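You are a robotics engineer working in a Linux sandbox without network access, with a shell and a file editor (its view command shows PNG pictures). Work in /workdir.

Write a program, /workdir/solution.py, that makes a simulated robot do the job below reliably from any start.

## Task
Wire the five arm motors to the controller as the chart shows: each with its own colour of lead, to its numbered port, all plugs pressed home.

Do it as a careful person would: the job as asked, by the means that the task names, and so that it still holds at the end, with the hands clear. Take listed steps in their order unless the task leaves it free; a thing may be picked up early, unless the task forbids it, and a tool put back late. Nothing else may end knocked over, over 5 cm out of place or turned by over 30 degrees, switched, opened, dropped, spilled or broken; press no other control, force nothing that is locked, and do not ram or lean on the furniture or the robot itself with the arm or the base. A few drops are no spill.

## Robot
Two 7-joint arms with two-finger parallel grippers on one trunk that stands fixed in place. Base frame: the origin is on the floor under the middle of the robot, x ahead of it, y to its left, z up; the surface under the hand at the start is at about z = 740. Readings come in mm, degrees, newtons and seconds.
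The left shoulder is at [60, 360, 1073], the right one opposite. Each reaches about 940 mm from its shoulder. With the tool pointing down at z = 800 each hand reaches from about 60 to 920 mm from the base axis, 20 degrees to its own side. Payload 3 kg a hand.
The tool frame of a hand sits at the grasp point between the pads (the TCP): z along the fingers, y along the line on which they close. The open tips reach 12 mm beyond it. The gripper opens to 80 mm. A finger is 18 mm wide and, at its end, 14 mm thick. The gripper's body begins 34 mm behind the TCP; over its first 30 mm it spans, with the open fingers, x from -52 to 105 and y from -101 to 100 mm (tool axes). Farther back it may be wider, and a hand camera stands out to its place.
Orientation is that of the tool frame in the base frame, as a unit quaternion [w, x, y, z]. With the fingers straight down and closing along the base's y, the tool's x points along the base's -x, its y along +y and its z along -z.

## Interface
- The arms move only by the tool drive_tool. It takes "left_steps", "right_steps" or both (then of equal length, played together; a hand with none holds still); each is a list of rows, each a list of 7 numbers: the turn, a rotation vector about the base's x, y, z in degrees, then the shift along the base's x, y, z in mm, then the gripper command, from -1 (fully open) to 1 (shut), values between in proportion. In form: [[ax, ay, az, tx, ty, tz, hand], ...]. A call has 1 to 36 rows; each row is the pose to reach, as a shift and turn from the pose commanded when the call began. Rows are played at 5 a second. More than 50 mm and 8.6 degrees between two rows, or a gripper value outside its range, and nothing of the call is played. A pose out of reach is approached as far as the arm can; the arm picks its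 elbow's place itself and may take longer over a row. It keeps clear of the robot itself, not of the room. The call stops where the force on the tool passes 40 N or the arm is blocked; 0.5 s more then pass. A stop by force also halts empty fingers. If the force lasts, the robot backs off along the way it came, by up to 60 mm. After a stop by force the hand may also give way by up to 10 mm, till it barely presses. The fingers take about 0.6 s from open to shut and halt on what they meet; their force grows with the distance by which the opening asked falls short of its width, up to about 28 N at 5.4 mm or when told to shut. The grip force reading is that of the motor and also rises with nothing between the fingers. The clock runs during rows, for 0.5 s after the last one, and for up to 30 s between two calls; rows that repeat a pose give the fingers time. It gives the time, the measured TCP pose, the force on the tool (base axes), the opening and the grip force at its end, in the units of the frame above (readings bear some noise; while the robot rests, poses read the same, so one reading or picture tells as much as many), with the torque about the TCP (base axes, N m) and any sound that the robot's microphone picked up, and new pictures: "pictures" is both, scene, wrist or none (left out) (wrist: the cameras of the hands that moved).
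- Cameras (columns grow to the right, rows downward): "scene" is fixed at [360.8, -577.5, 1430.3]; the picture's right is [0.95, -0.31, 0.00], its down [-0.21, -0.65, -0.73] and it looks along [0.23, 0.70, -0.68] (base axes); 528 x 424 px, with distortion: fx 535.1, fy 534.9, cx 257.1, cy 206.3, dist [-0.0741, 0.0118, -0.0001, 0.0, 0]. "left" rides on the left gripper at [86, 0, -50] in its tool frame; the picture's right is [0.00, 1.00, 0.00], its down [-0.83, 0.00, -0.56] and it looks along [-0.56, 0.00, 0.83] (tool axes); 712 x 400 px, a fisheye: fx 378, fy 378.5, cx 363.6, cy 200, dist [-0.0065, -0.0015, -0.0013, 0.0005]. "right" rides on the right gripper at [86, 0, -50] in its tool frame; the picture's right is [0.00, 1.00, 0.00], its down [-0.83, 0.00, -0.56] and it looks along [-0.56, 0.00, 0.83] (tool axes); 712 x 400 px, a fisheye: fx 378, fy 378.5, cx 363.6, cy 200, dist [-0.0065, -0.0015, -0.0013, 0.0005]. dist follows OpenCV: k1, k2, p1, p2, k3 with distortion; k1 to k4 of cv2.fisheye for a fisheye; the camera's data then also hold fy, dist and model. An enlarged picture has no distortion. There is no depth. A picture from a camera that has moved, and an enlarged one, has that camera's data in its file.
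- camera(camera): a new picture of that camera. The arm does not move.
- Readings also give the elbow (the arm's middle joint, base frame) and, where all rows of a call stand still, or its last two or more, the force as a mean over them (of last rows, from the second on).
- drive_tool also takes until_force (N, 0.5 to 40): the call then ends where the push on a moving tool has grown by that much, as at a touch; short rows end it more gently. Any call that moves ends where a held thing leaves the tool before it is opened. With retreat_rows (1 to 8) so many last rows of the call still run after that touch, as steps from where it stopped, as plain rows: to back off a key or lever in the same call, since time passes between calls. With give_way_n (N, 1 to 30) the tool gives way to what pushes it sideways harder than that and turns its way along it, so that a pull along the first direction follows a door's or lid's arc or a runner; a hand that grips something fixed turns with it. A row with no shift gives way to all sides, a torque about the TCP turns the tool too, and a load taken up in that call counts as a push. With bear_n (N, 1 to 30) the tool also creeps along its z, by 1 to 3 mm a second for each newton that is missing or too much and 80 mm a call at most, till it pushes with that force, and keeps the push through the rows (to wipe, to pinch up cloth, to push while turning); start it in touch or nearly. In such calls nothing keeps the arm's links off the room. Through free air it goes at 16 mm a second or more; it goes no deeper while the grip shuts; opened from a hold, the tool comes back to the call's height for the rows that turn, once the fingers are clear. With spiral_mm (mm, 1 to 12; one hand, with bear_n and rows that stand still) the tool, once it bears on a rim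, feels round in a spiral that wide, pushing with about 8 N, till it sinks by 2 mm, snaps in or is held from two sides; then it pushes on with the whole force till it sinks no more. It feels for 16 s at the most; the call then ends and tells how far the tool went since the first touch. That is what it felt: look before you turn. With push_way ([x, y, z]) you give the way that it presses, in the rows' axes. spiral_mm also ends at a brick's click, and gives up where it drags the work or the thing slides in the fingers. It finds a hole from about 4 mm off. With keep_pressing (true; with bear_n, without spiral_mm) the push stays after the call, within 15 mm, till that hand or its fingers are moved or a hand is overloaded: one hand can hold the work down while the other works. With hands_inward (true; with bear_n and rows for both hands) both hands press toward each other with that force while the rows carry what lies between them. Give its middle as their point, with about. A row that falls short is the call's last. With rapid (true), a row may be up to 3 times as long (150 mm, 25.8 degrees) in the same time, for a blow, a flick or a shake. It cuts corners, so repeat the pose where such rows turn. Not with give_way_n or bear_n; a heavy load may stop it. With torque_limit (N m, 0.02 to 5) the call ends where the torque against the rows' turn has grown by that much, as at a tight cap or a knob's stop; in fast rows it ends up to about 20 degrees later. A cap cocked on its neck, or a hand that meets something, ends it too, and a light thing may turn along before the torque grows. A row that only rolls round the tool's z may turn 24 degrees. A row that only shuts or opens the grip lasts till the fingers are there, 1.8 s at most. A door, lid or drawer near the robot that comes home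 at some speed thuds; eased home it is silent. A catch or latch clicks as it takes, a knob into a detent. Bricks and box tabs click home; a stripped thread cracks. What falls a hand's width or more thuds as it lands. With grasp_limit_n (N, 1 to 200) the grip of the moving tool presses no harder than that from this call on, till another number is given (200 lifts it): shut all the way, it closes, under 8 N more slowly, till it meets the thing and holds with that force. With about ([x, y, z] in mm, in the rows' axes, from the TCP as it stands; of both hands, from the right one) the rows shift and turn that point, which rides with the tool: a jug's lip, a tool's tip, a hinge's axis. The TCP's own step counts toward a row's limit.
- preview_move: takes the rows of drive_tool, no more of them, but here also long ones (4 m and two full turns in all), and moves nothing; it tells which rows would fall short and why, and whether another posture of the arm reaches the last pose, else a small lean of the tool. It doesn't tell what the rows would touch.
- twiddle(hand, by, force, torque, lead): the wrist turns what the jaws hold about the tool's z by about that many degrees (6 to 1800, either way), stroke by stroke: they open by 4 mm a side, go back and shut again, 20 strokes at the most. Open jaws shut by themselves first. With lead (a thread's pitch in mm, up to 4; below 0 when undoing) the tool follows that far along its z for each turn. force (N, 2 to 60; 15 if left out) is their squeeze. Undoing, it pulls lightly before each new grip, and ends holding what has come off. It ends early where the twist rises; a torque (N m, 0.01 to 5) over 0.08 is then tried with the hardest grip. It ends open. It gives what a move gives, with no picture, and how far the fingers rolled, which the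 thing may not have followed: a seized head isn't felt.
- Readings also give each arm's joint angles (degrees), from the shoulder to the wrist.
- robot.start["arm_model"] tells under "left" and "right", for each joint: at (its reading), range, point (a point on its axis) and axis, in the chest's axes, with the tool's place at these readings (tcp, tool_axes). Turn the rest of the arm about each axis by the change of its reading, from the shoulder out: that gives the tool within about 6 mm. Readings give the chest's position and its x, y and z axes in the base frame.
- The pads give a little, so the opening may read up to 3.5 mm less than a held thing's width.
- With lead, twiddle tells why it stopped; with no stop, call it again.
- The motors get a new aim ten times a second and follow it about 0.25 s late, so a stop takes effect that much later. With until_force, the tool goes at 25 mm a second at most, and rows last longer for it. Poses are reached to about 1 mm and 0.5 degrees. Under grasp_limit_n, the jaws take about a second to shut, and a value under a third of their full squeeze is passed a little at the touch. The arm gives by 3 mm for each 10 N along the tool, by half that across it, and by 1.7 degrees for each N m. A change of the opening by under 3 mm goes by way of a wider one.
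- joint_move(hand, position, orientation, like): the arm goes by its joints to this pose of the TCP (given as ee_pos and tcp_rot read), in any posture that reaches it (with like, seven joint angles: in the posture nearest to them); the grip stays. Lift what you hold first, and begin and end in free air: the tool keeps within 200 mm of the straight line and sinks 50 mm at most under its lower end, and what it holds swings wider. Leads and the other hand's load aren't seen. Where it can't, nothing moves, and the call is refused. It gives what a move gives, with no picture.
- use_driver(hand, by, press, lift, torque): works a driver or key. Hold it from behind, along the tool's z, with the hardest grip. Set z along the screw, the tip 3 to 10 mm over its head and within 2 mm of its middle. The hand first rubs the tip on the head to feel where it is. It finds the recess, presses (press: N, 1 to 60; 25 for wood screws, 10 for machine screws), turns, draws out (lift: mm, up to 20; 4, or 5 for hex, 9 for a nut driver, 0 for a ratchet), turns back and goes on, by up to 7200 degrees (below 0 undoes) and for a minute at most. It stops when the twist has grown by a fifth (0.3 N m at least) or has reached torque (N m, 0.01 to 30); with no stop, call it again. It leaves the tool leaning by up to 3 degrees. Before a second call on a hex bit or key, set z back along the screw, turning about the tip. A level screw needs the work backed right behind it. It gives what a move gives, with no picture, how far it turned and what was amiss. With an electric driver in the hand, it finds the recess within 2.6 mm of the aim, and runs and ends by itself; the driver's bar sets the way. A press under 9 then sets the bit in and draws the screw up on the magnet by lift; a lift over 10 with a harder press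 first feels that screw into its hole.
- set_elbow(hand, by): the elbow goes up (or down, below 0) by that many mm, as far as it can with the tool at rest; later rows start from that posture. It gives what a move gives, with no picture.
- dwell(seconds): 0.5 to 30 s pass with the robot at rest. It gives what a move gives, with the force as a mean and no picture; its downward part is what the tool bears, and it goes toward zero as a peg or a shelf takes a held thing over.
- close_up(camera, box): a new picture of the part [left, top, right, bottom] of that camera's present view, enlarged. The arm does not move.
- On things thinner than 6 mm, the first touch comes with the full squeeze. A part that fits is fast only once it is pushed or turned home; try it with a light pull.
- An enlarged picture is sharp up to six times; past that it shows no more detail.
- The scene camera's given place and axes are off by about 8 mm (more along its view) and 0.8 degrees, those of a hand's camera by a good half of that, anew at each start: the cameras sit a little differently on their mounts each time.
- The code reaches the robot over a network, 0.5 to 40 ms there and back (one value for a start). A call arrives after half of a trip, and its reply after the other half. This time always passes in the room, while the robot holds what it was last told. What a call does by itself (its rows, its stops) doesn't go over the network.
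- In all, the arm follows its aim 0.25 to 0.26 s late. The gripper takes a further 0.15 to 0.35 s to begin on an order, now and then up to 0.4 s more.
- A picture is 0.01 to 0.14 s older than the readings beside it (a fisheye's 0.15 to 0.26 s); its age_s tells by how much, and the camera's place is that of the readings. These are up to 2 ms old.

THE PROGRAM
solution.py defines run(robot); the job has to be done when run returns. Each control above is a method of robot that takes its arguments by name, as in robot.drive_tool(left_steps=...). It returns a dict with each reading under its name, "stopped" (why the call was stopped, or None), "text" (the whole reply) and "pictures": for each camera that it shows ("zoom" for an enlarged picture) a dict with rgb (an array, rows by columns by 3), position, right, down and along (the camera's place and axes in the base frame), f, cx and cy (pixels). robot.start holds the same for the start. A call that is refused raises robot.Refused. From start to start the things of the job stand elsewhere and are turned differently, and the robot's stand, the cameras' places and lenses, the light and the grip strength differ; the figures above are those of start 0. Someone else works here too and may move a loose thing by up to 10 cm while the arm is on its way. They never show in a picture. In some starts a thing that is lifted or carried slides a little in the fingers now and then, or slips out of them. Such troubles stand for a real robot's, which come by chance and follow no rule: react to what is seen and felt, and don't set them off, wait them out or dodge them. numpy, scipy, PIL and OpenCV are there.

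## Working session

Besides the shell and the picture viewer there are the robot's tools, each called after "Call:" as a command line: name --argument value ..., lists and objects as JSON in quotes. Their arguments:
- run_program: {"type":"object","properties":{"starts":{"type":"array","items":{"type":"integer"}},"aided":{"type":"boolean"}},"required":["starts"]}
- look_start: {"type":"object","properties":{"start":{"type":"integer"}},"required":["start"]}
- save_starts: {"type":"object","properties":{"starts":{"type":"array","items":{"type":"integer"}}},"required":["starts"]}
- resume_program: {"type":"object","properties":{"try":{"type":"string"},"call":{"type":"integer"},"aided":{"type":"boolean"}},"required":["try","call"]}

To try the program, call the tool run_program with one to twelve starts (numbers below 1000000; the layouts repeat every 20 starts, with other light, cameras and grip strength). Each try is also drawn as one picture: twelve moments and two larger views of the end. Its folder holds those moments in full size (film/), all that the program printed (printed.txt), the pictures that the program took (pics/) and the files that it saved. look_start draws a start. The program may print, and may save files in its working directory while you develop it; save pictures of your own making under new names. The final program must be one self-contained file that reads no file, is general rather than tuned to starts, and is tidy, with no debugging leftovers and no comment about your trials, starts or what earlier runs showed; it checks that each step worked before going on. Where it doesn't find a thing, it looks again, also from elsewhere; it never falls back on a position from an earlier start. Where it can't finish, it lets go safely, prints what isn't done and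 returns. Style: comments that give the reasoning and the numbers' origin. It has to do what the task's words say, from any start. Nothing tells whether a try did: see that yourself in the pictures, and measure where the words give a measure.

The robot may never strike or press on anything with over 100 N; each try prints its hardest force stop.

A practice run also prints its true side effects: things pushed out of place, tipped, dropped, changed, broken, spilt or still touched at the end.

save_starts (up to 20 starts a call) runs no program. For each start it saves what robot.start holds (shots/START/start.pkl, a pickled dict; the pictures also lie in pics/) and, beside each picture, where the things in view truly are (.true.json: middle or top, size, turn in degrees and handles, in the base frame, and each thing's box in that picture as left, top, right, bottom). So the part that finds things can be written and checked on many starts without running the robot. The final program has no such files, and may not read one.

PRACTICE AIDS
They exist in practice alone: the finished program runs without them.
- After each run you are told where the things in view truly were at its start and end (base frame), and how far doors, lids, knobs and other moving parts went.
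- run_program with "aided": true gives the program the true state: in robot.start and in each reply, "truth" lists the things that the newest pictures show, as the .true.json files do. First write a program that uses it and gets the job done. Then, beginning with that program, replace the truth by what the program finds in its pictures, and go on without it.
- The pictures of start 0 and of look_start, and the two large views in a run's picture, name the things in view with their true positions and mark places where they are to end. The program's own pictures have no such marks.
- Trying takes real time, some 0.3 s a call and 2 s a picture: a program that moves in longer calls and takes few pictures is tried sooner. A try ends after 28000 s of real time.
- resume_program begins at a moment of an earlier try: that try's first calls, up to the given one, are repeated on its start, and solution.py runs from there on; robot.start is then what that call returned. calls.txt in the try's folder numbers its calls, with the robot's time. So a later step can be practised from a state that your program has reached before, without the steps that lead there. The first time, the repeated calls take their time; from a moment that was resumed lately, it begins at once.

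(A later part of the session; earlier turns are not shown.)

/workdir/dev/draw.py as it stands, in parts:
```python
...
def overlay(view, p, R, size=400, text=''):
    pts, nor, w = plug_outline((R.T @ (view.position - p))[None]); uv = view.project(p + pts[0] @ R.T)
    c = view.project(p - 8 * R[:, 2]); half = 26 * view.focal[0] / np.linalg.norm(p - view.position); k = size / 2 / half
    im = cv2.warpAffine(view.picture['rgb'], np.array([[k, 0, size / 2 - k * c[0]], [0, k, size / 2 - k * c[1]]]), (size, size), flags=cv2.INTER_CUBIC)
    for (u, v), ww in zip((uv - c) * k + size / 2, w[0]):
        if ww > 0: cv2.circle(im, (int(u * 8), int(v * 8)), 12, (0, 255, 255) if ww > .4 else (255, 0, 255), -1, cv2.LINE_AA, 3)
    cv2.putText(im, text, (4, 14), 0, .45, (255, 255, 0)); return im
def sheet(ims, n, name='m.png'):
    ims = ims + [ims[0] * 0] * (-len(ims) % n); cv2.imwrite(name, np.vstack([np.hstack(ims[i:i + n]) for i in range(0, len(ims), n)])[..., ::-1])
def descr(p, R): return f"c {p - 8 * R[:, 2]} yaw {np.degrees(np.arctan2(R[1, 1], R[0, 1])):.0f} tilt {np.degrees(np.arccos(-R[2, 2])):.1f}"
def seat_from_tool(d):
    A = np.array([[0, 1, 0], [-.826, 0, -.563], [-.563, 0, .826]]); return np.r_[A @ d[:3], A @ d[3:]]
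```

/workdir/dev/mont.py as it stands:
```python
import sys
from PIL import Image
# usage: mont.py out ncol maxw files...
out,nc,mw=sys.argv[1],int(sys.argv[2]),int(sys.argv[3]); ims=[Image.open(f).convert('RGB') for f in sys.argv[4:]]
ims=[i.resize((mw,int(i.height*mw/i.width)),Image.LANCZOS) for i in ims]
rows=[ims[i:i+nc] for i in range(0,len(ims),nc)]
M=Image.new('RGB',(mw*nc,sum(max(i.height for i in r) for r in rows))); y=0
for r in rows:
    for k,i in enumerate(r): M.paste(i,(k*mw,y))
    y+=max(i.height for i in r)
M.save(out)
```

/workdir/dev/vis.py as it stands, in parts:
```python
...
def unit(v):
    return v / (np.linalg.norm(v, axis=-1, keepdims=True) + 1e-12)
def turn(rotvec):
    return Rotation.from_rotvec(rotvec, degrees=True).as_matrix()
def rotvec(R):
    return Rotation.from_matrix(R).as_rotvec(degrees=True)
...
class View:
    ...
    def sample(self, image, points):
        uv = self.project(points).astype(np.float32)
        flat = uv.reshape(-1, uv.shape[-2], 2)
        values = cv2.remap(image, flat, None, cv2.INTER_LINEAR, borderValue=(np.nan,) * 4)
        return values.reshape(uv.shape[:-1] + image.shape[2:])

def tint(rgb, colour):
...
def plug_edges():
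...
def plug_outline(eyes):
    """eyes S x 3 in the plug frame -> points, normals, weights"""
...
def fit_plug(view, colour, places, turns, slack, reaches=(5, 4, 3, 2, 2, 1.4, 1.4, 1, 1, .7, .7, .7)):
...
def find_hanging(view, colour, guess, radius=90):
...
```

View /workdir/runs/010_start3/film.png

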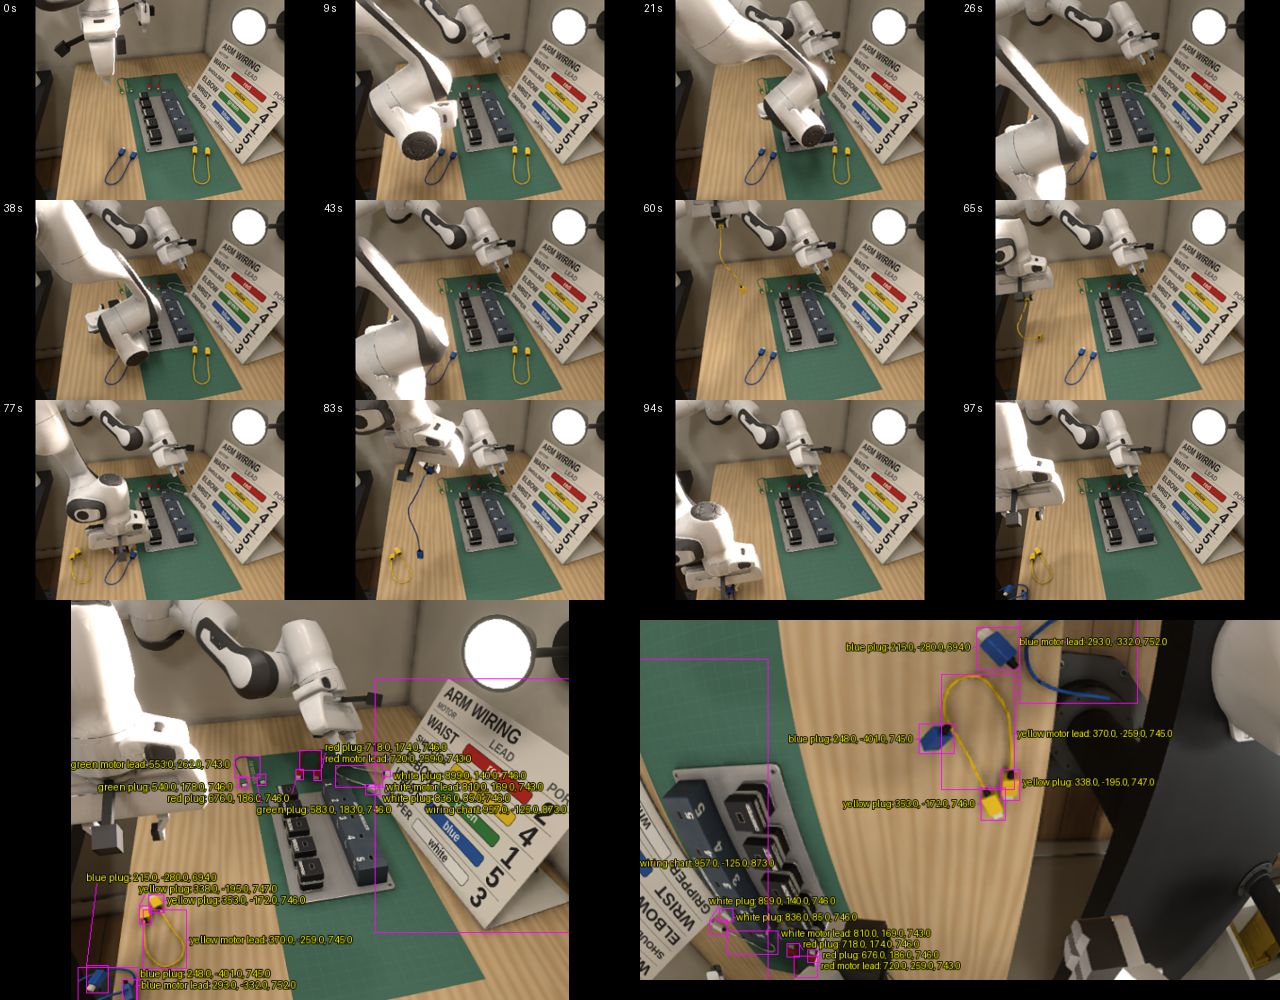

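View /workdir/runs/009_start0/film.png

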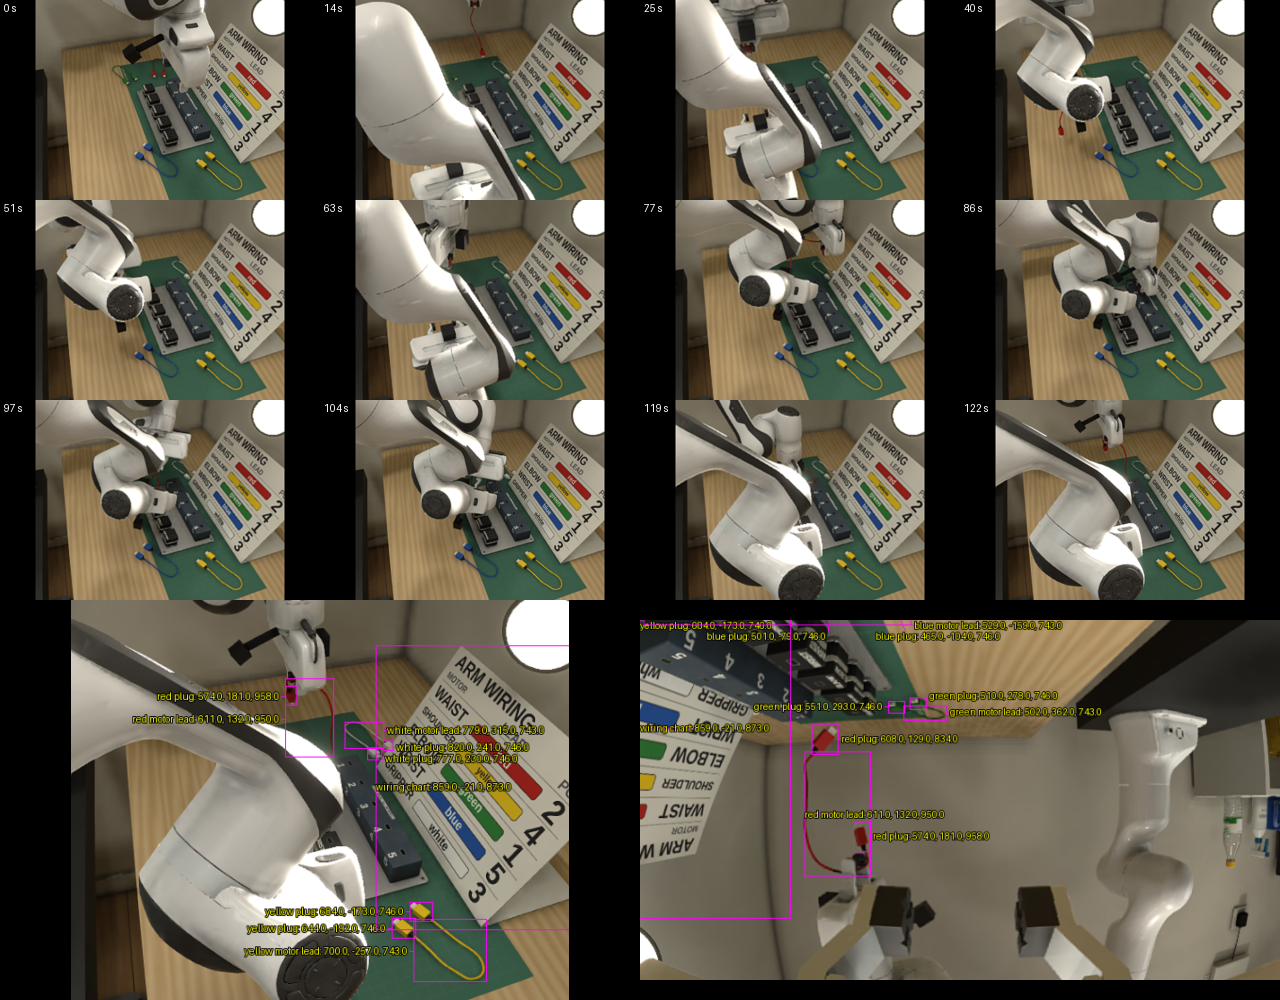

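```bash
cd /workdir; cat runs/008_start0/printed.txt | grep -v plugs | cut -c1-200; echo; cat runs/009_start0/printed.txt | cut -c1-200; python -c "
import pickle
s=pickle.load(open('shots/0/start.pkl','rb')); print(s['arm_model']['left']); print(s.keys())"
```

```text
pick l t 10.4 [642.3, 293.1, 752.5] e [ 0.7 -1.1  0.2] F [-0.3, 0.1, -0.2] w 16.1 27.9 q [ -3  38   9 116 -13  26 -89]
up l t 17.7 [418.3, -40.5, 1119.6] e [-1.7 -0.5 -0.4] F [0.2, -0.3, 0.2] w 16.1 27.7 q [ 11  -4  36 116   3  68 -44]
look r t 19.6 [418.9, -47.3, 889.8] e [-1.1 -2.3 -0.2] F [-0.2, 0.1, -0.7] w 50.0 0.1 q [  46   25  -28  146  113   97 -165]
took r t 37.0 [430.4, 17.5, 870.1] e [-0.1 -0.4  0.1] F [0.1, 0.3, 0.1] w 16.4 27.6 q [  53   25  -15  149  156   86 -171]
pre l t 46.9 [419.6, 53.9, 1024.1] e [0.5 0.5 1. ] F [0.2, 0.3, 0.1] w 34.2 0.0 q [ 24 -16  12 148  55  39 -97]
at l t 51.9 [419.3, 13.9, 967.2] e [-0.2  0.3  1.3] F [-0.7, -0.7, 0.8] w 34.2 0.1 q [  27   -4   14  145   64   29 -104]
both l t 53.1 [419.4, 13.9, 967.2] e [-0.1  0.3  1.3] F [0.2, 0.0, 0.3] w 16.4 28.1 q [  27   -4   14  145   64   29 -104]
 r t 53.1 [419.6, -0.6, 949.1] e [-0.4 -0.6 -0.9] F [-0.5, 0.3, -0.4] w 16.4 27.6 q [  56    1  -19  144   98   41 -137]
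look r t 60.2 [419.4, -36.2, 889.6] e [-0.6 -1.2 -0.4] F [-0.1, -0.9, 0.1] w 50.5 0.0 q [  43   24  -23  146  113   94 -166]
took r t 76.2 [439.0, -1.0, 869.6] e [-0.1 -0.5  0. ] F [-0.2, 0.4, 0.7] w 20.2 27.4 q [  48   24  -12  150  157   86 -173]
Traceback (most recent call last):
  File "solution.py", line 114, in run
    wait = np.r_[port - 165 * heading(25), 880]
                 ~~~~~^~~~~~~~~~~~~~~~~~~
ValueError: operands could not be broadcast together with shapes (2,) (3,) 

18:44:10
look r t 62.0 [431.4, -88.9, 891.4] e [1.4 1.1 1.4] F [-0.2, 0.0, 0.1] w 50.2 0.0 q [  39   25  -28  146  105   99 -166]
   plugs None [([447, 5, 877], -13.0, 19), ([469, -30, 1056], -125.0, 2)]
   plugs None [([447, 5, 877], -13.0, 19), ([469, -30, 1056], -125.0, 2)]
took r t 73.4 [447.3, 3.2, 869.8] e [ 1.2  2.  -0.6] F [0.0, 0.6, 0.2] w 16.3 27.3 q [  46   28  -18  144  134   89 -168]
   plugs None [([448, 5, 876], -14.0, 19), ([469, -30, 1056], -125.0, 2)]
39.11695647239685
wait r t 76.8 [542.4, 34.3, 919.2] e [ 2.2  2.3 -0.8] F [0.1, -0.1, 0.3] w 16.3 27.9 q [  55   20  -15  122  137   22 -144]
wait r t 78.9 [541.3, 34.2, 879.5] e [ 1.1  2.2 -0.5] F [0.1, 0.5, 0.8] w 16.3 28.2 q [  56   24  -16  122  142   26 -148]
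over l t 83.5 [689.9, 102.4, 833.4] e [-0.5  0.8 -0.3] F [0.1, 0.5, -0.7] w 16.3 28.5 q [14 41  9 96 -8 43 27]
   plugs None [([544, 39, 884], -36.0, 16), ([691, 102, 819], -90.0, 2)]
in l t 86.2 [688.9, 101.8, 815.3] e [-1.5  0.2  4.6] F [-3.1, 1.4, 8.0] w 16.3 28.1 q [15 42  9 96 -8 42 27]
   plugs None [([544, 38, 884], -36.0, 16), ([689, 102, 800], -90.0, 2)]
88.32782554626465
left l t 91.1 [687.6, 102.5, 1000.2] e [-2.1  0.8  0.2] F [1.1, -0.3, 0.0] w 30.4 0.0 q [13 26 10 93 -5 61 25]
pre l t 96.5 [572.2, 78.9, 955.3] e [-0.6  0.5 -0.3] F [0.5, -0.1, 0.0] w 34.2 0.0 q [  8  20  12 112  34  63  57]
   plugs None [([544, 38, 884], -36.0, 16), ([617, 79, 758], 46.0, 73)]
at l t 103.1 [549.4, 46.1, 898.3] e [-0.8  1.5  0.4] F [-0.3, -0.1, 0.0] w 34.2 0.1 q [ 11  24  14 115  36  54  55]
both l t 104.2 [549.5, 46.1, 898.3] e [-0.7  1.5  0.4] F [-0.1, 0.1, 0.0] w 16.4 27.9 q [ 11  24  14 115  36  54  55]
 r t 104.2 [541.2, 34.4, 879.7] e [ 1.   2.4 -0.3] F [-0.8, -0.1, -0.3] w 16.4 28.3 q [  56   24  -16  122  142   26 -148]
   plugs None [([544, 38, 884], -36.0, 16), ([617, 80, 758], 40.0, 77)]
146.25545573234558
over l t 115.2 [580.5, 163.5, 832.8] e [-1.3  0.1  0.6] F [0.1, 0.6, -0.5] w 16.4 28.0 q [ 14  24   6 126  -5  30  24]
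   plugs None [([581, 164, 816], -90.0, 19), ([618, 91, 756], -45.0, 90)]
   NOTE ["stopped in row 9 (left hand): the force on the tool changed by as much as was asked; the commanded pose now lies on the row's line, as far along as the tool got"]
in l t 117.5 [581.8, 164.1, 823.0] e [0. 0. 0.] F [-0.8, 0.4, 1.8] w 16.4 27.9 q [ 14  25   6 126  -5  29  24]
   plugs None [([583, 164, 806], -90.0, 19), ([617, 92, 756], -46.0, 90)]
   plugs None [([574, 181, 958], -119.0, 22), ([608, 129, 834], -41.0, 42)]
190.6934154033661
18:47:21
{'at': [0.09, -4.18, 1.91, 126.29, 0.16, 57.89, 1.93], 'range': [[-164.0, 164.0], [-99.0, 99.0], [-164.0, 164.0], [6.0, 174.0], [-164.0, 164.0], [-33.0, 179.0], [-209.0, 119.0]], 'point': [[60.0, 360.0, 0.0], [60.0, 360.0, 0.0], [37.0, 360.0, 315.2], [119.2, 357.2, 321.2], [488.1, 344.6, 187.0], [488.1, 344.6, 187.0], [576.0, 341.7, 80.0]], 'axis': [[0.0, 0.0, -1.0], [0.0016, 1.0, 0.0], [0.0729, -0.0001, -0.9973], [0.0348, 0.9994, 0.0024], [-0.8466, 0.0282, 0.5315], [0.0333, 0.9994, 0.0], [-0.0001, 0.0, 1.0]], 'slides': [False, False, False, False, False, False, False], 'tcp': [576.1, 341.7, -20.0], 'tool_axes': [[-1.0, -0.0003, -0.0001], [-0.0003, 1.0, 0.0], [0.0001, 0.0, -1.0]]}
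dict_keys(['stopped', 'text', 'time_s', 'left_ee_pos', 'left_tcp_rot', 'left_ft_force', 'left_moment', 'left_gripper_width', 'left_grasp_force', 'left_joint angles', 'left_elbow', 'right_ee_pos', 'right_tcp_rot', 'right_ft_force', 'right_moment', 'right_gripper_width', 'right_grasp_force', 'right_joint angles', 'right_elbow', 'chest position', 'chest axes', 'pictures', 'arm_model'])
```

```bash
cd /workdir; python dev/mont.py m.png 2 712 runs/010_start3/pics/002_left.png runs/010_start3/pics/003_right.png shots/3/pics/000_left.png shots/3/pics/000_right.png shots/7/pics/000_left.png shots/7/pics/000_right.png; python - <<'E'
import json,glob,pickle,numpy as np
for n in range(20):
    T={}
    for f in glob.glob(f'shots/{n}/pics/*.true.json'):
        for t in json.load(open(f))['things']: T[(t['name'],tuple(t['centre']))]=t
    s=pickle.load(open(f'shots/{n}/start.pkl','rb'))
    if n==0: print(sorted({k[0] for k in T}))
    ch=[t for k,t in T.items() if 'chart' in k[0]][0]
    print(n,np.round(s['left_ee_pos']).astype(int),np.round(s['right_ee_pos']).astype(int),'chart',ch['centre'][:2],ch.get('yaw'),' '.join(f"{k[0][0]}({int(k[1][0])},{int(k[1][1])},{int(t['yaw'])})" for k,t in sorted(T.items()) if 'plug' in k[0]))
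E
```

```text
['blue motor lead', 'blue plug', 'green motor lead', 'green plug', 'red motor lead', 'red plug', 'white motor lead', 'white plug', 'wiring chart', 'yellow motor lead', 'yellow plug']
0 [ 576  342 1053] [ 546 -159 1101] chart [859.0, -21.0] -90.0 b(465,-104,35) b(501,-79,35) g(510,278,21) g(551,293,20) r(641,288,-14) r(684,277,-15) w(777,230,14) w(820,241,14) y(644,-192,26) y(684,-173,26)
1 [ 496  310 1062] [ 487 -201  996] chart [860.0, -145.0] -96.0 b(478,-196,19) b(519,-182,19) g(483,189,-31) g(521,167,-31) r(640,211,24) r(680,229,24) w(729,219,-9) w(772,212,-9) y(658,-202,-28) y(697,-222,-28)
2 [ 469  246 1012] [ 644 -158 1017] chart [888.0, -86.0] -78.0 b(433,-136,34) b(470,-111,34) g(488,242,5) g(532,246,5) r(632,251,-21) r(673,235,-21) w(819,188,24) w(860,206,24) y(651,-205,-10) y(695,-212,-10)Traceback (most recent call last):
  File "<stdin>", line 8, in <module>
IndexError: list index out of range
```

View /workdir/m.png

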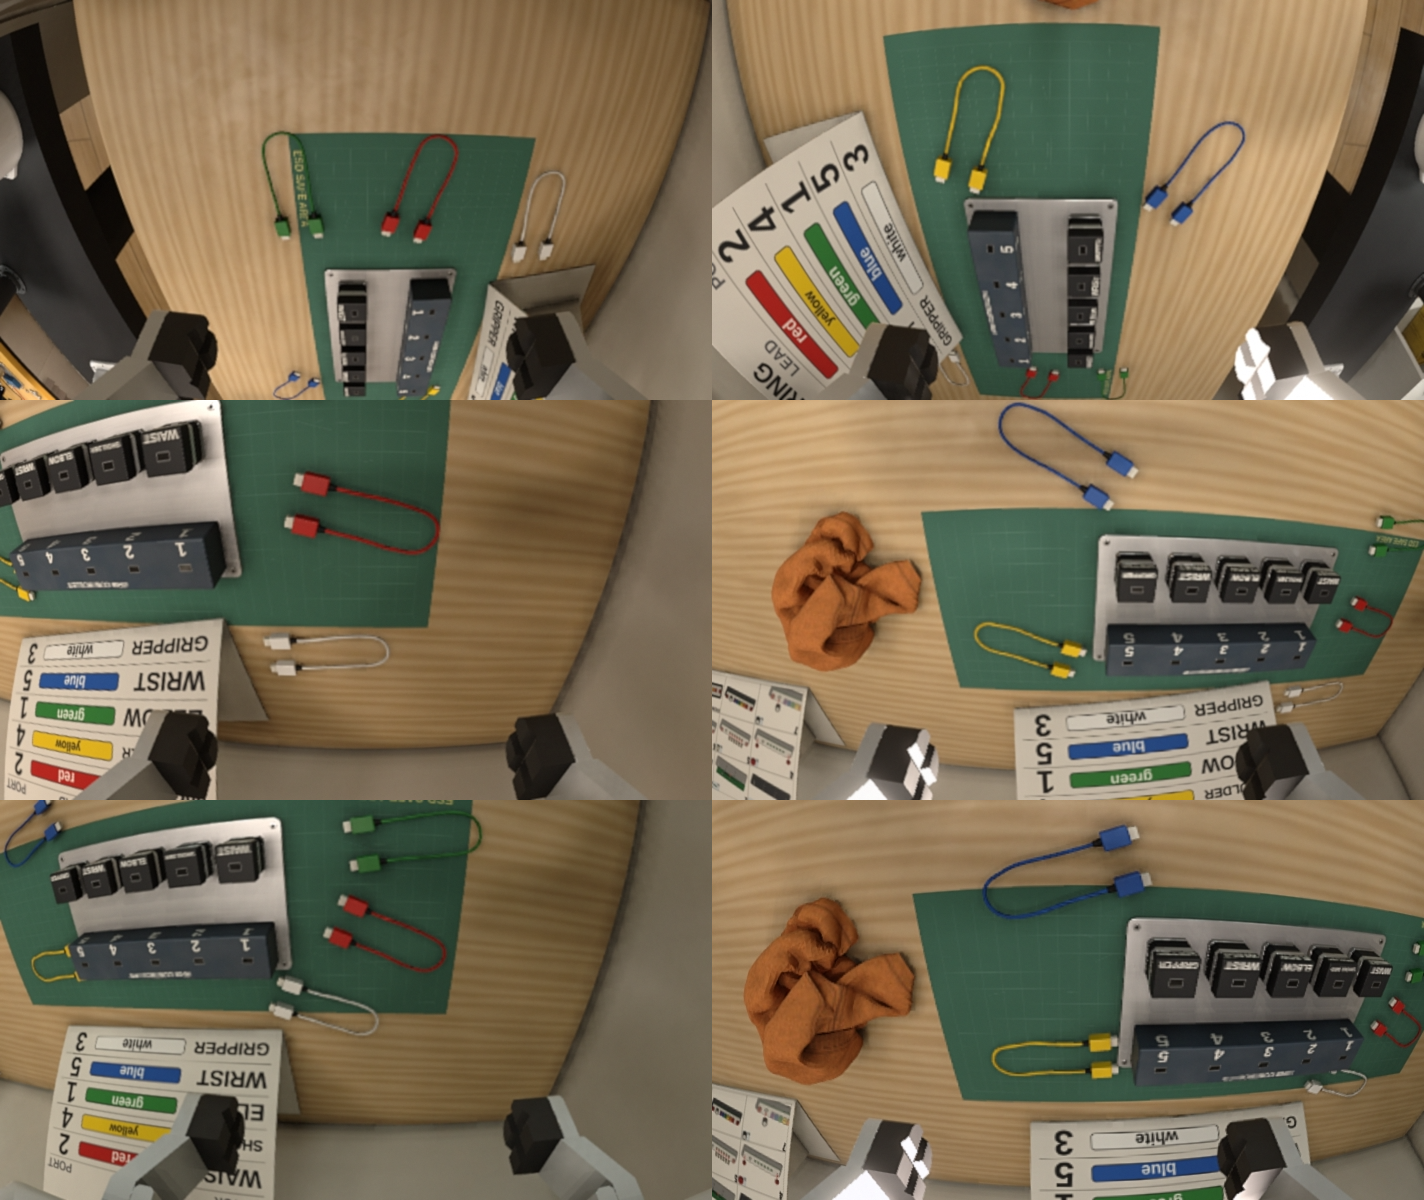

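```bash
cd /workdir; python - <<'E'
import json,glob,pickle,numpy as np
for n in range(20):
    T={}
    for f in glob.glob(f'shots/{n}/pics/*.true.json'):
        for t in json.load(open(f))['things']: T[(t['name'],tuple(t['centre']))]=t
    s=pickle.load(open(f'shots/{n}/start.pkl','rb'))
    ch=[t for k,t in T.items() if 'chart' in k[0]]; ch=ch[0] if ch else {'centre':[0,0]}
    print(n,np.round(s['left_ee_pos']).astype(int),np.round(s['right_ee_pos']).astype(int),'chart',ch['centre'][:2],ch.get('yaw'),' '.join(f"{k[0][0]}({int(k[1][0])},{int(k[1][1])},{int(t['yaw'])})" for k,t in sorted(T.items()) if 'plug' in k[0]))
print(ch)
E
python dev/mont.py m.png 4 356 $(for n in $(seq 0 19); do echo shots/$n/pics/000_right.png; done); python dev/mont.py m2.png 4 356 $(for n in $(seq 0 19); do echo shots/$n/pics/000_scene.png; done)
```

```text
0 [ 576  342 1053] [ 546 -159 1101] chart [859.0, -21.0] -90.0 b(465,-104,35) b(501,-79,35) g(510,278,21) g(551,293,20) r(641,288,-14) r(684,277,-15) w(777,230,14) w(820,241,14) y(644,-192,26) y(684,-173,26)
1 [ 496  310 1062] [ 487 -201  996] chart [860.0, -145.0] -96.0 b(478,-196,19) b(519,-182,19) g(483,189,-31) g(521,167,-31) r(640,211,24) r(680,229,24) w(729,219,-9) w(772,212,-9) y(658,-202,-28) y(697,-222,-28)
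2 [ 469  246 1012] [ 644 -158 1017] chart [888.0, -86.0] -78.0 b(433,-136,34) b(470,-111,34) g(488,242,5) g(532,246,5) r(632,251,-21) r(673,235,-21) w(819,188,24) w(860,206,24) y(651,-205,-10) y(695,-212,-10)
3 [ 658  233 1038] [ 492 -250 1090] chart [0, 0] None b(507,-203,-32) b(545,-227,-32) g(540,178,6) g(583,183,6) r(676,186,-16) r(718,174,-16) w(865,133,3) w(909,135,2) y(756,-251,-20) y(797,-266,-20)
4 [ 600  231 1063] [ 547 -181  998] chart [857.0, -96.0] -98.0 b(462,-196,-17) b(504,-208,-17) g(522,221,-8) g(565,214,-8) r(632,189,-4) r(676,186,-4) w(765,165,9) w(809,172,9) y(652,-238,8) y(696,-232,8)
5 [ 451  275 1039] [ 506 -177 1094] chart [0, 0] None b(541,-187,10) b(584,-179,10) g(455,208,4) g(499,212,4) r(630,262,-19) r(671,247,-19) w(753,177,-29) w(792,155,-30) y(672,-169,14) y(715,-158,14)
6 [ 537  267 1034] [ 532 -281 1062] chart [0, 0] None b(560,-275,9) b(604,-268,9) g(542,158,-8) g(586,161,-8) r(632,182,24) r(671,184,16) w(710,206,2) w(754,207,2) y(654,-318,24) y(695,-300,24)
7 [ 579  251 1098] [ 490 -224 1027] chart [0, 0] None b(462,-185,18) b(504,-172,18) g(549,238,9) g(592,246,9) r(641,232,-24) r(681,214,-24) w(749,150,-22) w(790,134,-22) y(687,-192,5) y(731,-189,5)
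8 [ 477  224 1055] [ 580 -192 1058] chart [927.0, -127.0] -92.0 b(518,-204,16) b(560,-192,16) g(466,62,-13) g(509,52,-13) r(687,168,-10) r(730,159,-9) w(788,188,23) w(828,205,21) y(725,-278,1) y(769,-277,1)
9 [ 534  373 1103] [ 631 -150 1094] chart [914.0, -24.0] -90.0 b(434,-61,-3) b(478,-64,-3) g(427,208,-21) g(468,192,-21) r(639,230,-3) r(683,227,-3) w(762,249,-22) w(803,233,-22) y(700,-160,12) y(743,-151,12)
10 [ 567  180 1082] [ 565 -193 1016] chart [871.0, -111.0] -89.0 b(521,-254,14) b(564,-243,14) g(434,8,37) g(469,34,37) r(622,126,-6) r(666,122,-6) w(761,143,19) w(803,157,18) y(689,-282,-16) y(731,-294,-16)
11 [640 279 995] [ 577 -272 1014] chart [0, 0] None b(608,-238,14) b(651,-227,17) g(522,205,-12) g(566,196,-12) r(686,224,-2) r(730,223,-2) w(812,229,-4) w(856,226,-4) y(704,-236,-13) y(747,-246,-13)
12 [ 564  252 1098] [ 598 -273 1096] chart [0, 0] None b(518,-157,6) b(562,-152,6) g(553,164,22) g(594,180,21) r(684,180,-3) r(728,177,-3) w(787,175,-17) w(829,162,-17) y(727,-251,-25) y(767,-269,-25)
13 [ 554  324 1023] [ 666 -170 1053] chart [866.0, -66.0] -81.0 b(500,-182,21) b(542,-166,21) g(525,245,28) g(564,266,28) r(650,296,1) r(694,297,1) w(675,243,-18) w(717,230,-18) y(641,-166,15) y(684,-155,15)
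14 [ 623  274 1074] [ 579 -311 1044] chart [0, 0] None b(516,-226,-38) b(551,-253,-38) g(429,75,-30) g(467,52,-31) r(630,137,17) r(672,150,17) w(709,214,-30) w(747,192,-30) y(663,-298,-39) y(698,-326,-39)
15 [ 587  336 1059] [ 517 -137 1052] chart [0, 0] None b(528,-190,6) b(572,-186,6) g(515,271,-23) g(556,253,-23) r(623,290,-5) r(666,286,-5) w(752,239,14) w(794,250,14) y(699,-186,31) y(737,-163,31)
16 [ 573  294 1042] [ 584 -138 1084] chart [881.0, -57.0] -103.0 b(508,-120,-34) b(545,-144,-34) g(523,275,3) g(567,277,3) r(622,265,17) r(664,278,17) w(773,212,5) w(817,215,5) y(657,-155,6) y(700,-151,6)
17 [ 445  268 1086] [ 545 -187 1065] chart [0, 0] None b(484,-44,-11) b(527,-53,-11) g(496,129,6) g(539,133,6) r(678,280,17) r(720,292,16) w(792,206,22) w(833,222,22) y(767,-181,1) y(811,-181,1)
18 [ 487  269 1017] [ 512 -186 1102] chart [0, 0] None b(642,-162,-11) b(685,-171,-11) g(478,230,-17) g(520,217,-17) r(682,272,8) r(725,278,8) w(768,262,-17) w(810,249,-17) y(771,-180,-29) y(809,-201,-29)
19 [ 569  302 1028] [ 599 -194 1091] chart [0, 0] None b(538,-176,32) b(576,-155,31) g(476,127,19) g(517,142,19) r(634,254,7) r(678,259,6) w(715,268,-8) w(758,262,-8) y(692,-152,-31) y(728,-176,-33)
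{'centre': [0, 0]}
```

View /workdir/m2.png

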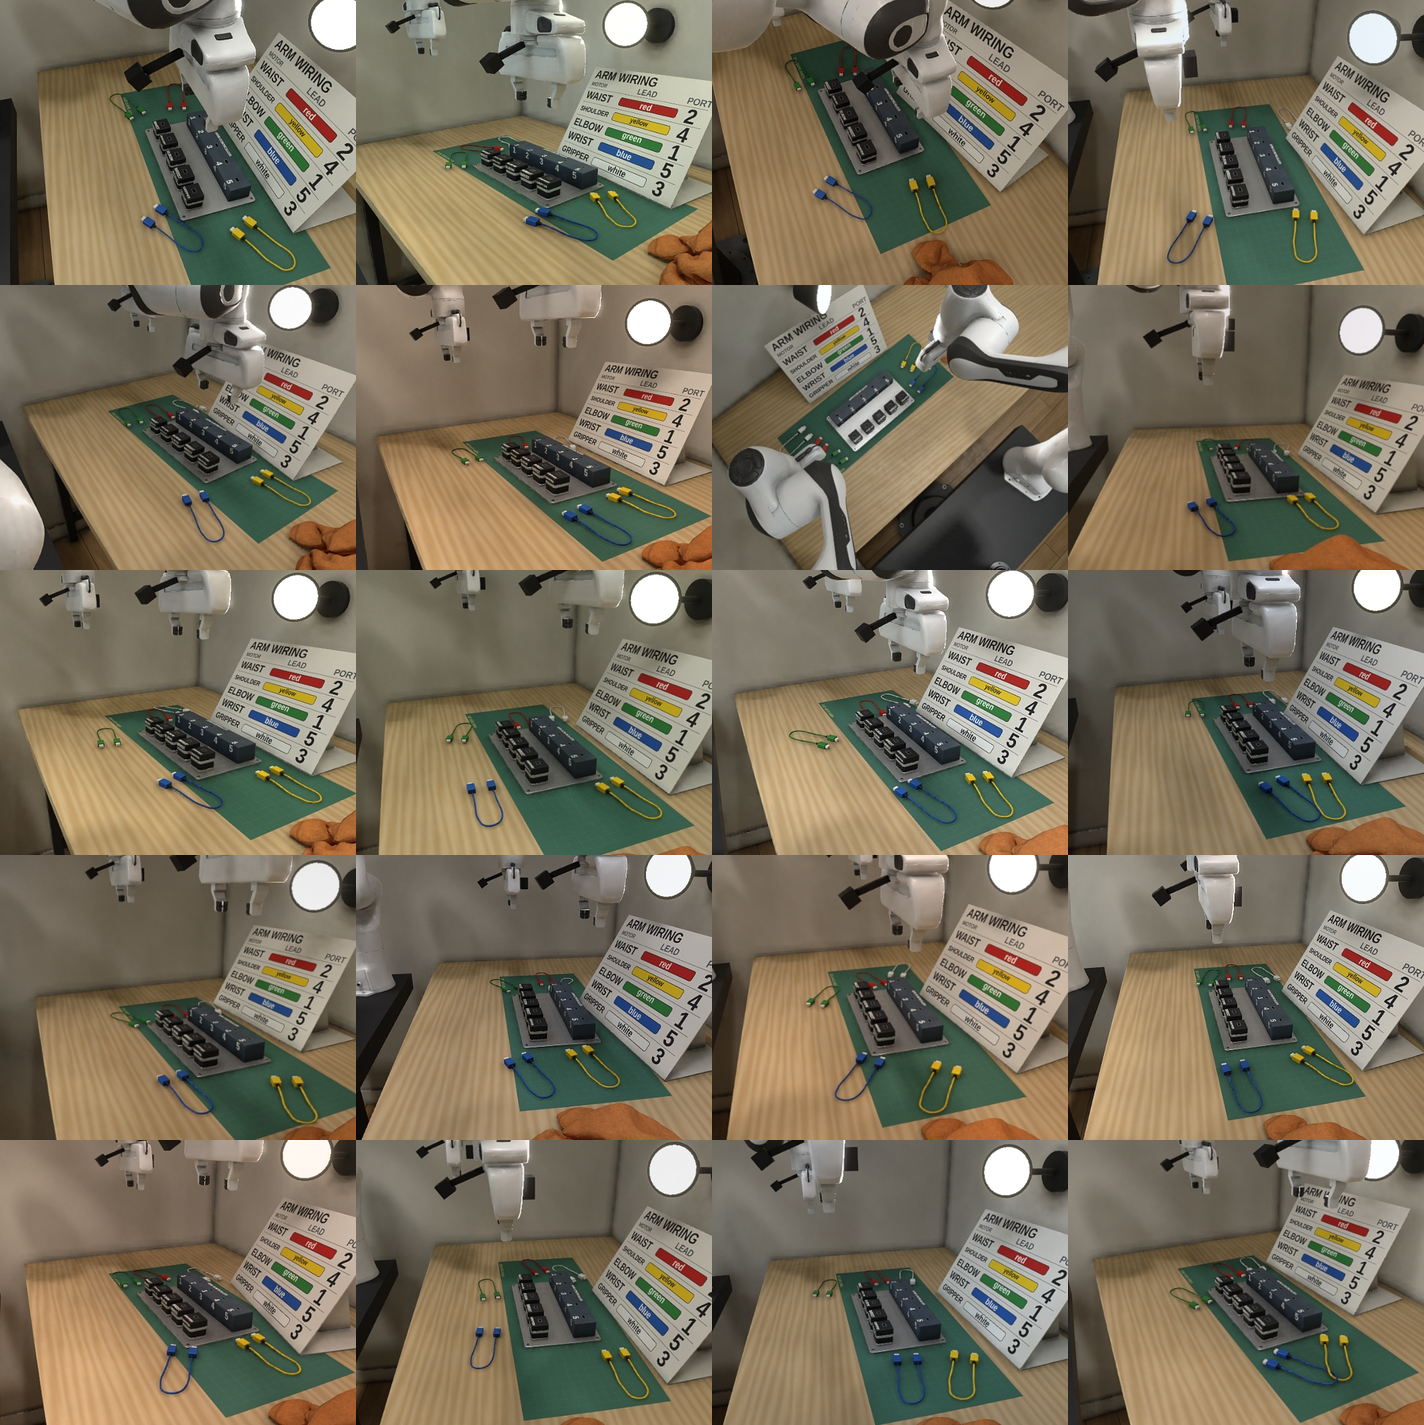

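```bash
cd /workdir; python - <<'E'
import pickle,cv2,numpy as np
ims=[]
for f in ['009_start0/03hangz','009_start0/04held','009_start0/07over','009_start0/14inC_M','008_start0/09inC','008_start0/10inC_M']:
    r=pickle.load(open(f'runs/{f}.pkl','rb')); p=r['pictures']['zoom']; print(p['rgb'].shape,p['f'])
    ims.append(cv2.resize(p['rgb'],(500,500),interpolation=cv2.INTER_AREA))
cv2.imwrite('m.png',np.vstack([np.hstack(ims[:3]),np.hstack(ims[3:])])[...,::-1])
E
```

```text
(712, 712, 3) 898.3
(712, 712, 3) 1110.6
(712, 712, 3) 1365.6
(712, 712, 3) 1466.1
(712, 712, 3) 1169.2
(712, 712, 3) 1504.8
```

View /workdir/m.png

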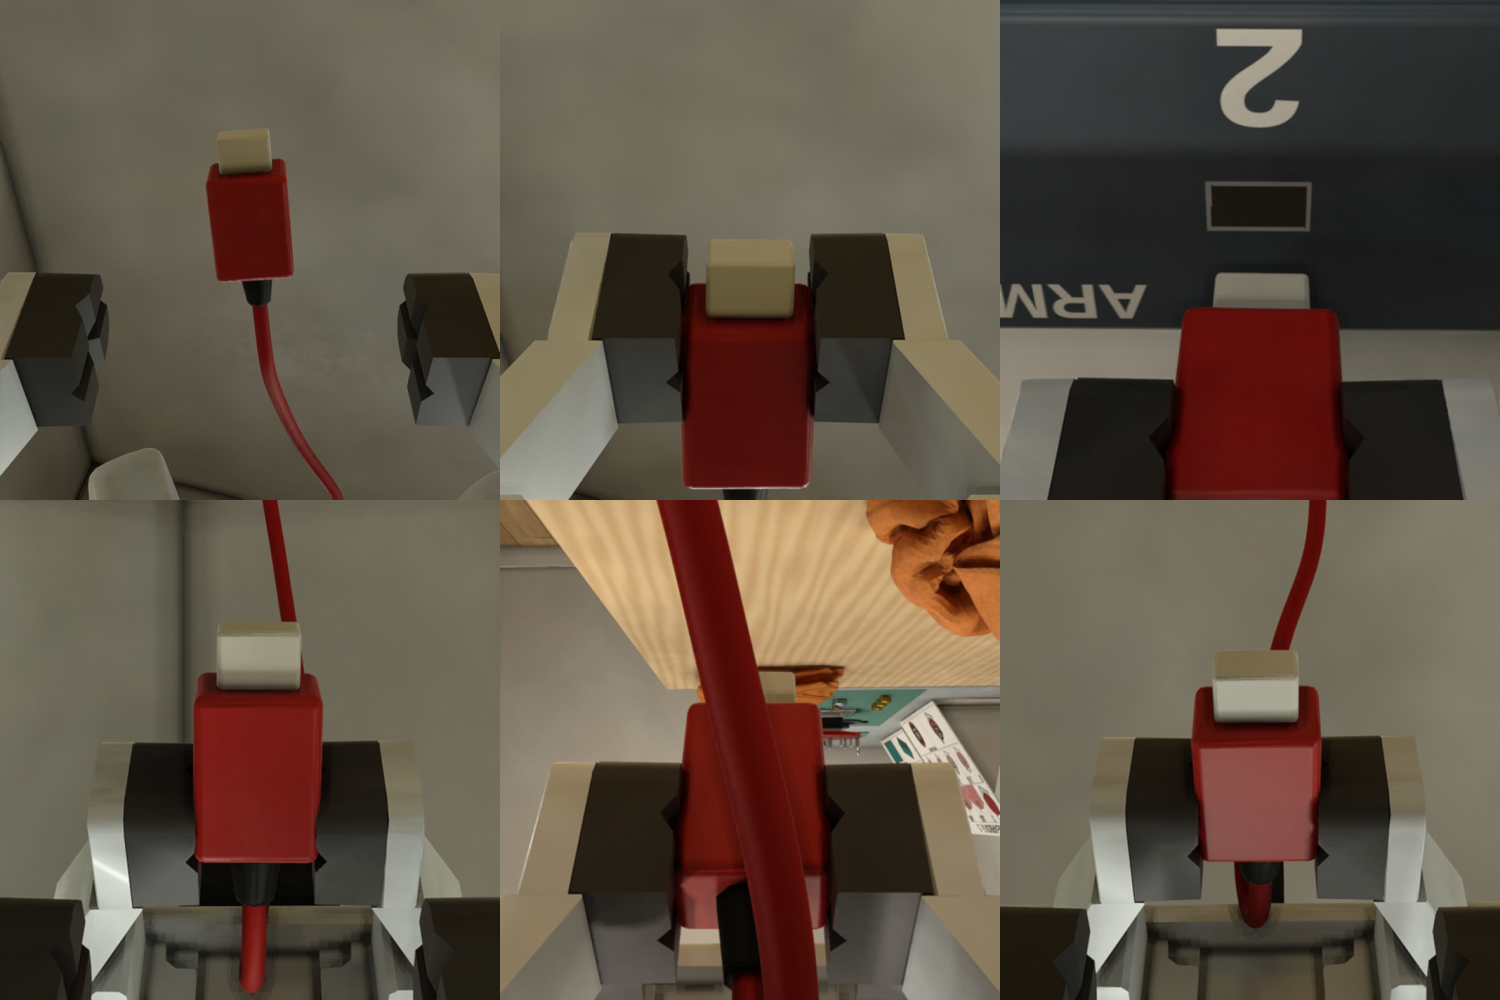

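```bash
cd /workdir; cat > dev/t.py <<'E'
exec(open('dev/vis.py').read()); exec(open('dev/draw.py').read())
seat={'left':seat_from_tool(np.array([-2.36,.48,.81,-.05,.09,-.22])),'right':seat_from_tool(np.array([.89,1.5,-8.72,.04,-.22,.04]))}
A=np.array([[0, 1, 0], [-.826, 0, -.563], [-.563, 0, .826]])
def load(f,h):
    r=pickle.load(open(f'runs/{f}.pkl','rb')); v=View(r['pictures']['zoom'],seat[h]); raw=View(r['pictures']['zoom']); T=raw.axes@A
    v.tool=raw.position-T@[86,0,-50],T; v.truth=[t for t in r['truth'] if t['name']=='red plug']
    v.image=cv2.GaussianBlur(np.dstack([np.log(v.rgb+20),.7*tint(v.rgb,'red')]),(0,0),.8); return v
groups=[]
for fs in [('008_start0/02hangz','008_start0/03hangz'),('008_start0/12hangz','008_start0/13hangz'),('009_start0/02hangz','009_start0/03hangz')]:
    V=[load(f,'right') for f in fs]; t=min(V[0].truth,key=lambda t:t['centre'][2]); p,R,s=find_hanging(V[0],'red',np.array(t['centre'],float)); groups.append([V,p,R,None,t])
for fs in [('008_start0/09inC','008_start0/10inC_M'),('009_start0/13inC','009_start0/14inC_M')]:
    V=[load(fs[0],'left'),load(fs[1],'right')]; tcp,T=V[0].tool; p0,R0=tcp+23*T[:,2],T
    S=[(p0+R0@[dx,0,dz],R0@turn([0,a,0])) for dx in (-3,0,3) for dz in (-3,0,3) for a in (-14,0,14)]
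    p,R,s=fit_plug(V[1],'red',*zip(*S),np.array([3,1,3,1,10,1.]),(3,2,2,1.4,1,1,.7,.7,.5,.5)); groups.append([V,p,R,V[0].tool,min(V[0].truth,key=lambda t:np.linalg.norm(t['centre']-p0))])
D=np.array([6,8.5,12,1.2,3.5,6,8,.6])
def setdims(D):
    global BOXES,EDGES
    BOXES=[(np.array([0,0,-D[2]]),D[:3],D[3]),(np.array([0,0,D[6]-6]),np.r_[D[4:6],6],D[7])]
    if 'E0' not in globals(): globals()['E0']=plug_edges(); globals()['B0']=BOXES
    core,along,n1,n2,rad,box=[a.copy() for a in E0]
    for k in (0,1):
        m=box==k; core[m]=BOXES[k][0]+(core[m]-B0[k][0])/(B0[k][1]-B0[k][2])*(BOXES[k][1]-BOXES[k][2]); rad[m]=BOXES[k][2]
    EDGES=[core,along,n1,n2,rad,box]
setdims(D)
def outline(v,p,R):
    pts,n,w=plug_outline((R.T@(v.position-p))[None]); return p+pts[0]@R.T,n[0]@R.T,w[0]
for reach in (2,1.4,1,.7,.5,.5,.4):
    obs=[]
    for gi,(V,p,R,tool,t) in enumerate(groups):
        for v in V:
            P,N,w=outline(v,p,R); st=np.linspace(-1,1,20); mid=(st[1:]+st[:-1])/2
            pr=v.sample(v.image,P[:,None]+N[:,None]*(reach*st)[:,None]); j=np.nan_to_num(np.linalg.norm(np.diff(pr,axis=1),axis=-1)); j=np.maximum(j-np.median(j,-1,keepdims=True),0)
            off=reach*(j**2*mid).sum(1)/((j**2).sum(1)+1e-9); ok=(w>.45)&(j.sum(1)>.1)
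            if tool is not None:
                L=(P-tool[0])@tool[1]; ok&=~((np.abs(L[:,1])>6.5)&(L[:,2]<14))
            obs.append((gi,v,ok,P+N*off[:,None],N))
    def f(x):
        setdims(x[:8]); r=[]
        for gi,v,ok,Q,N in obs:
            d=x[8+6*gi:14+6*gi]; P,_,_=outline(v,groups[gi][1]+d[:3],turn(d[3:])@groups[gi][2])
            sight=unit(Q-v.position); e=P-Q; r.append(((e*N).sum(1))[ok])
        return np.r_[np.concatenate(r),(x[:3]-[6,8.5,12])*[0,W,0]]
    W=30 if reach>.6 else float(__import__('sys').argv[1])
    s=least_squares(f,np.r_[D,np.zeros(6*len(groups))],loss='cauchy',f_scale=.1*reach,max_nfev=8,diff_step=None); D=s.x[:8]; setdims(D)
    for gi,g in enumerate(groups): d=s.x[8+6*gi:14+6*gi]; g[1]=g[1]+d[:3]; g[2]=turn(d[3:])@g[2]
    print(reach,np.round(D,2).tolist(),np.percentile(abs(s.fun),[50,80]).round(3).tolist())
ims=[]
for V,p,R,tool,t in groups:
    print(descr(p,R),R[:,2].round(2).tolist(),t['centre'],t['yaw'],t['tilt'],'' if tool is None else ((p-tool[0])@tool[1],rotvec(tool[1].T@R))); ims+=[overlay(v,p,R) for v in V]
sheet(ims,4)
E
python dev/t.py 0; python dev/t.py 30 | tail -6
```

```text
2 [6.01, 8.5, 11.95, 1.89, 2.89, 5.52, 7.79, 0.67] [0.165, 0.399]
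1.4 [6.21, 8.5, 11.97, 2.35, 3.09, 5.46, 7.68, 0.79] [0.082, 0.23]
1 [6.2, 8.5, 11.99, 2.37, 3.07, 5.49, 7.67, 0.81] [0.071, 0.179]
0.7 [6.21, 8.5, 11.99, 2.37, 3.06, 5.51, 7.65, 0.82] [0.067, 0.168]
0.5 [6.21, 8.5, 12.0, 2.36, 3.05, 5.52, 7.65, 0.82] [0.062, 0.152]
0.5 [6.21, 8.5, 12.0, 2.36, 3.05, 5.52, 7.65, 0.82] [0.062, 0.154]
0.4 [6.21, 8.49, 12.01, 2.36, 3.05, 5.53, 7.65, 0.82] [0.062, 0.148]
c [429.5  17.7 877.9] yaw -29 tilt 5.8 [0.09, -0.05, -0.99] [431.0, 19.0, 878.0] 153.0 7 
c [439.   -1.7 876.5] yaw -64 tilt 21.0 [0.35, 0.09, -0.93] [440.0, 1.0, 878.0] -62.0 20 
c [446.7   3.4 875.5] yaw -15 tilt 19.1 [0.16, 0.29, -0.94] [447.0, 5.0, 877.0] -13.0 19 
c [418.7   4.7 955. ] yaw -1 tilt 34.2 [0.0, -0.56, -0.83] [420.0, 5.0, 955.0] -180.0 37 (array([-0.5, -0.8, 22.8]), array([0.4, 0.8, 0.4]))
c [543.1  38.6 884.3] yaw 144 tilt 16.7 [-0.19, -0.21, -0.96] [544.0, 38.0, 884.0] -36.0 16 (array([-3. ,  1.4, 24.7]), array([ -2.3, -18.5,   0.6]))
0.4 [6.21, 8.5, 12.0, 2.37, 3.05, 5.52, 7.65, 0.82] [0.065, 0.149]
c [429.5  17.7 877.9] yaw -29 tilt 5.8 [0.09, -0.05, -0.99] [431.0, 19.0, 878.0] 153.0 7 
c [439.   -1.7 876.5] yaw -64 tilt 21.0 [0.35, 0.09, -0.93] [440.0, 1.0, 878.0] -62.0 20 
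c [446.7   3.4 875.5] yaw -15 tilt 19.1 [0.16, 0.29, -0.94] [447.0, 5.0, 877.0] -13.0 19 
c [418.7   4.7 955. ] yaw -1 tilt 34.2 [0.0, -0.56, -0.83] [420.0, 5.0, 955.0] -180.0 37 (array([-0.5, -0.8, 22.8]), array([0.4, 0.8, 0.4]))
c [543.1  38.6 884.3] yaw 144 tilt 16.7 [-0.19, -0.21, -0.96] [544.0, 38.0, 884.0] -36.0 16 (array([-3. ,  1.4, 24.7]), array([ -2.3, -18.5,   0.6]))
```

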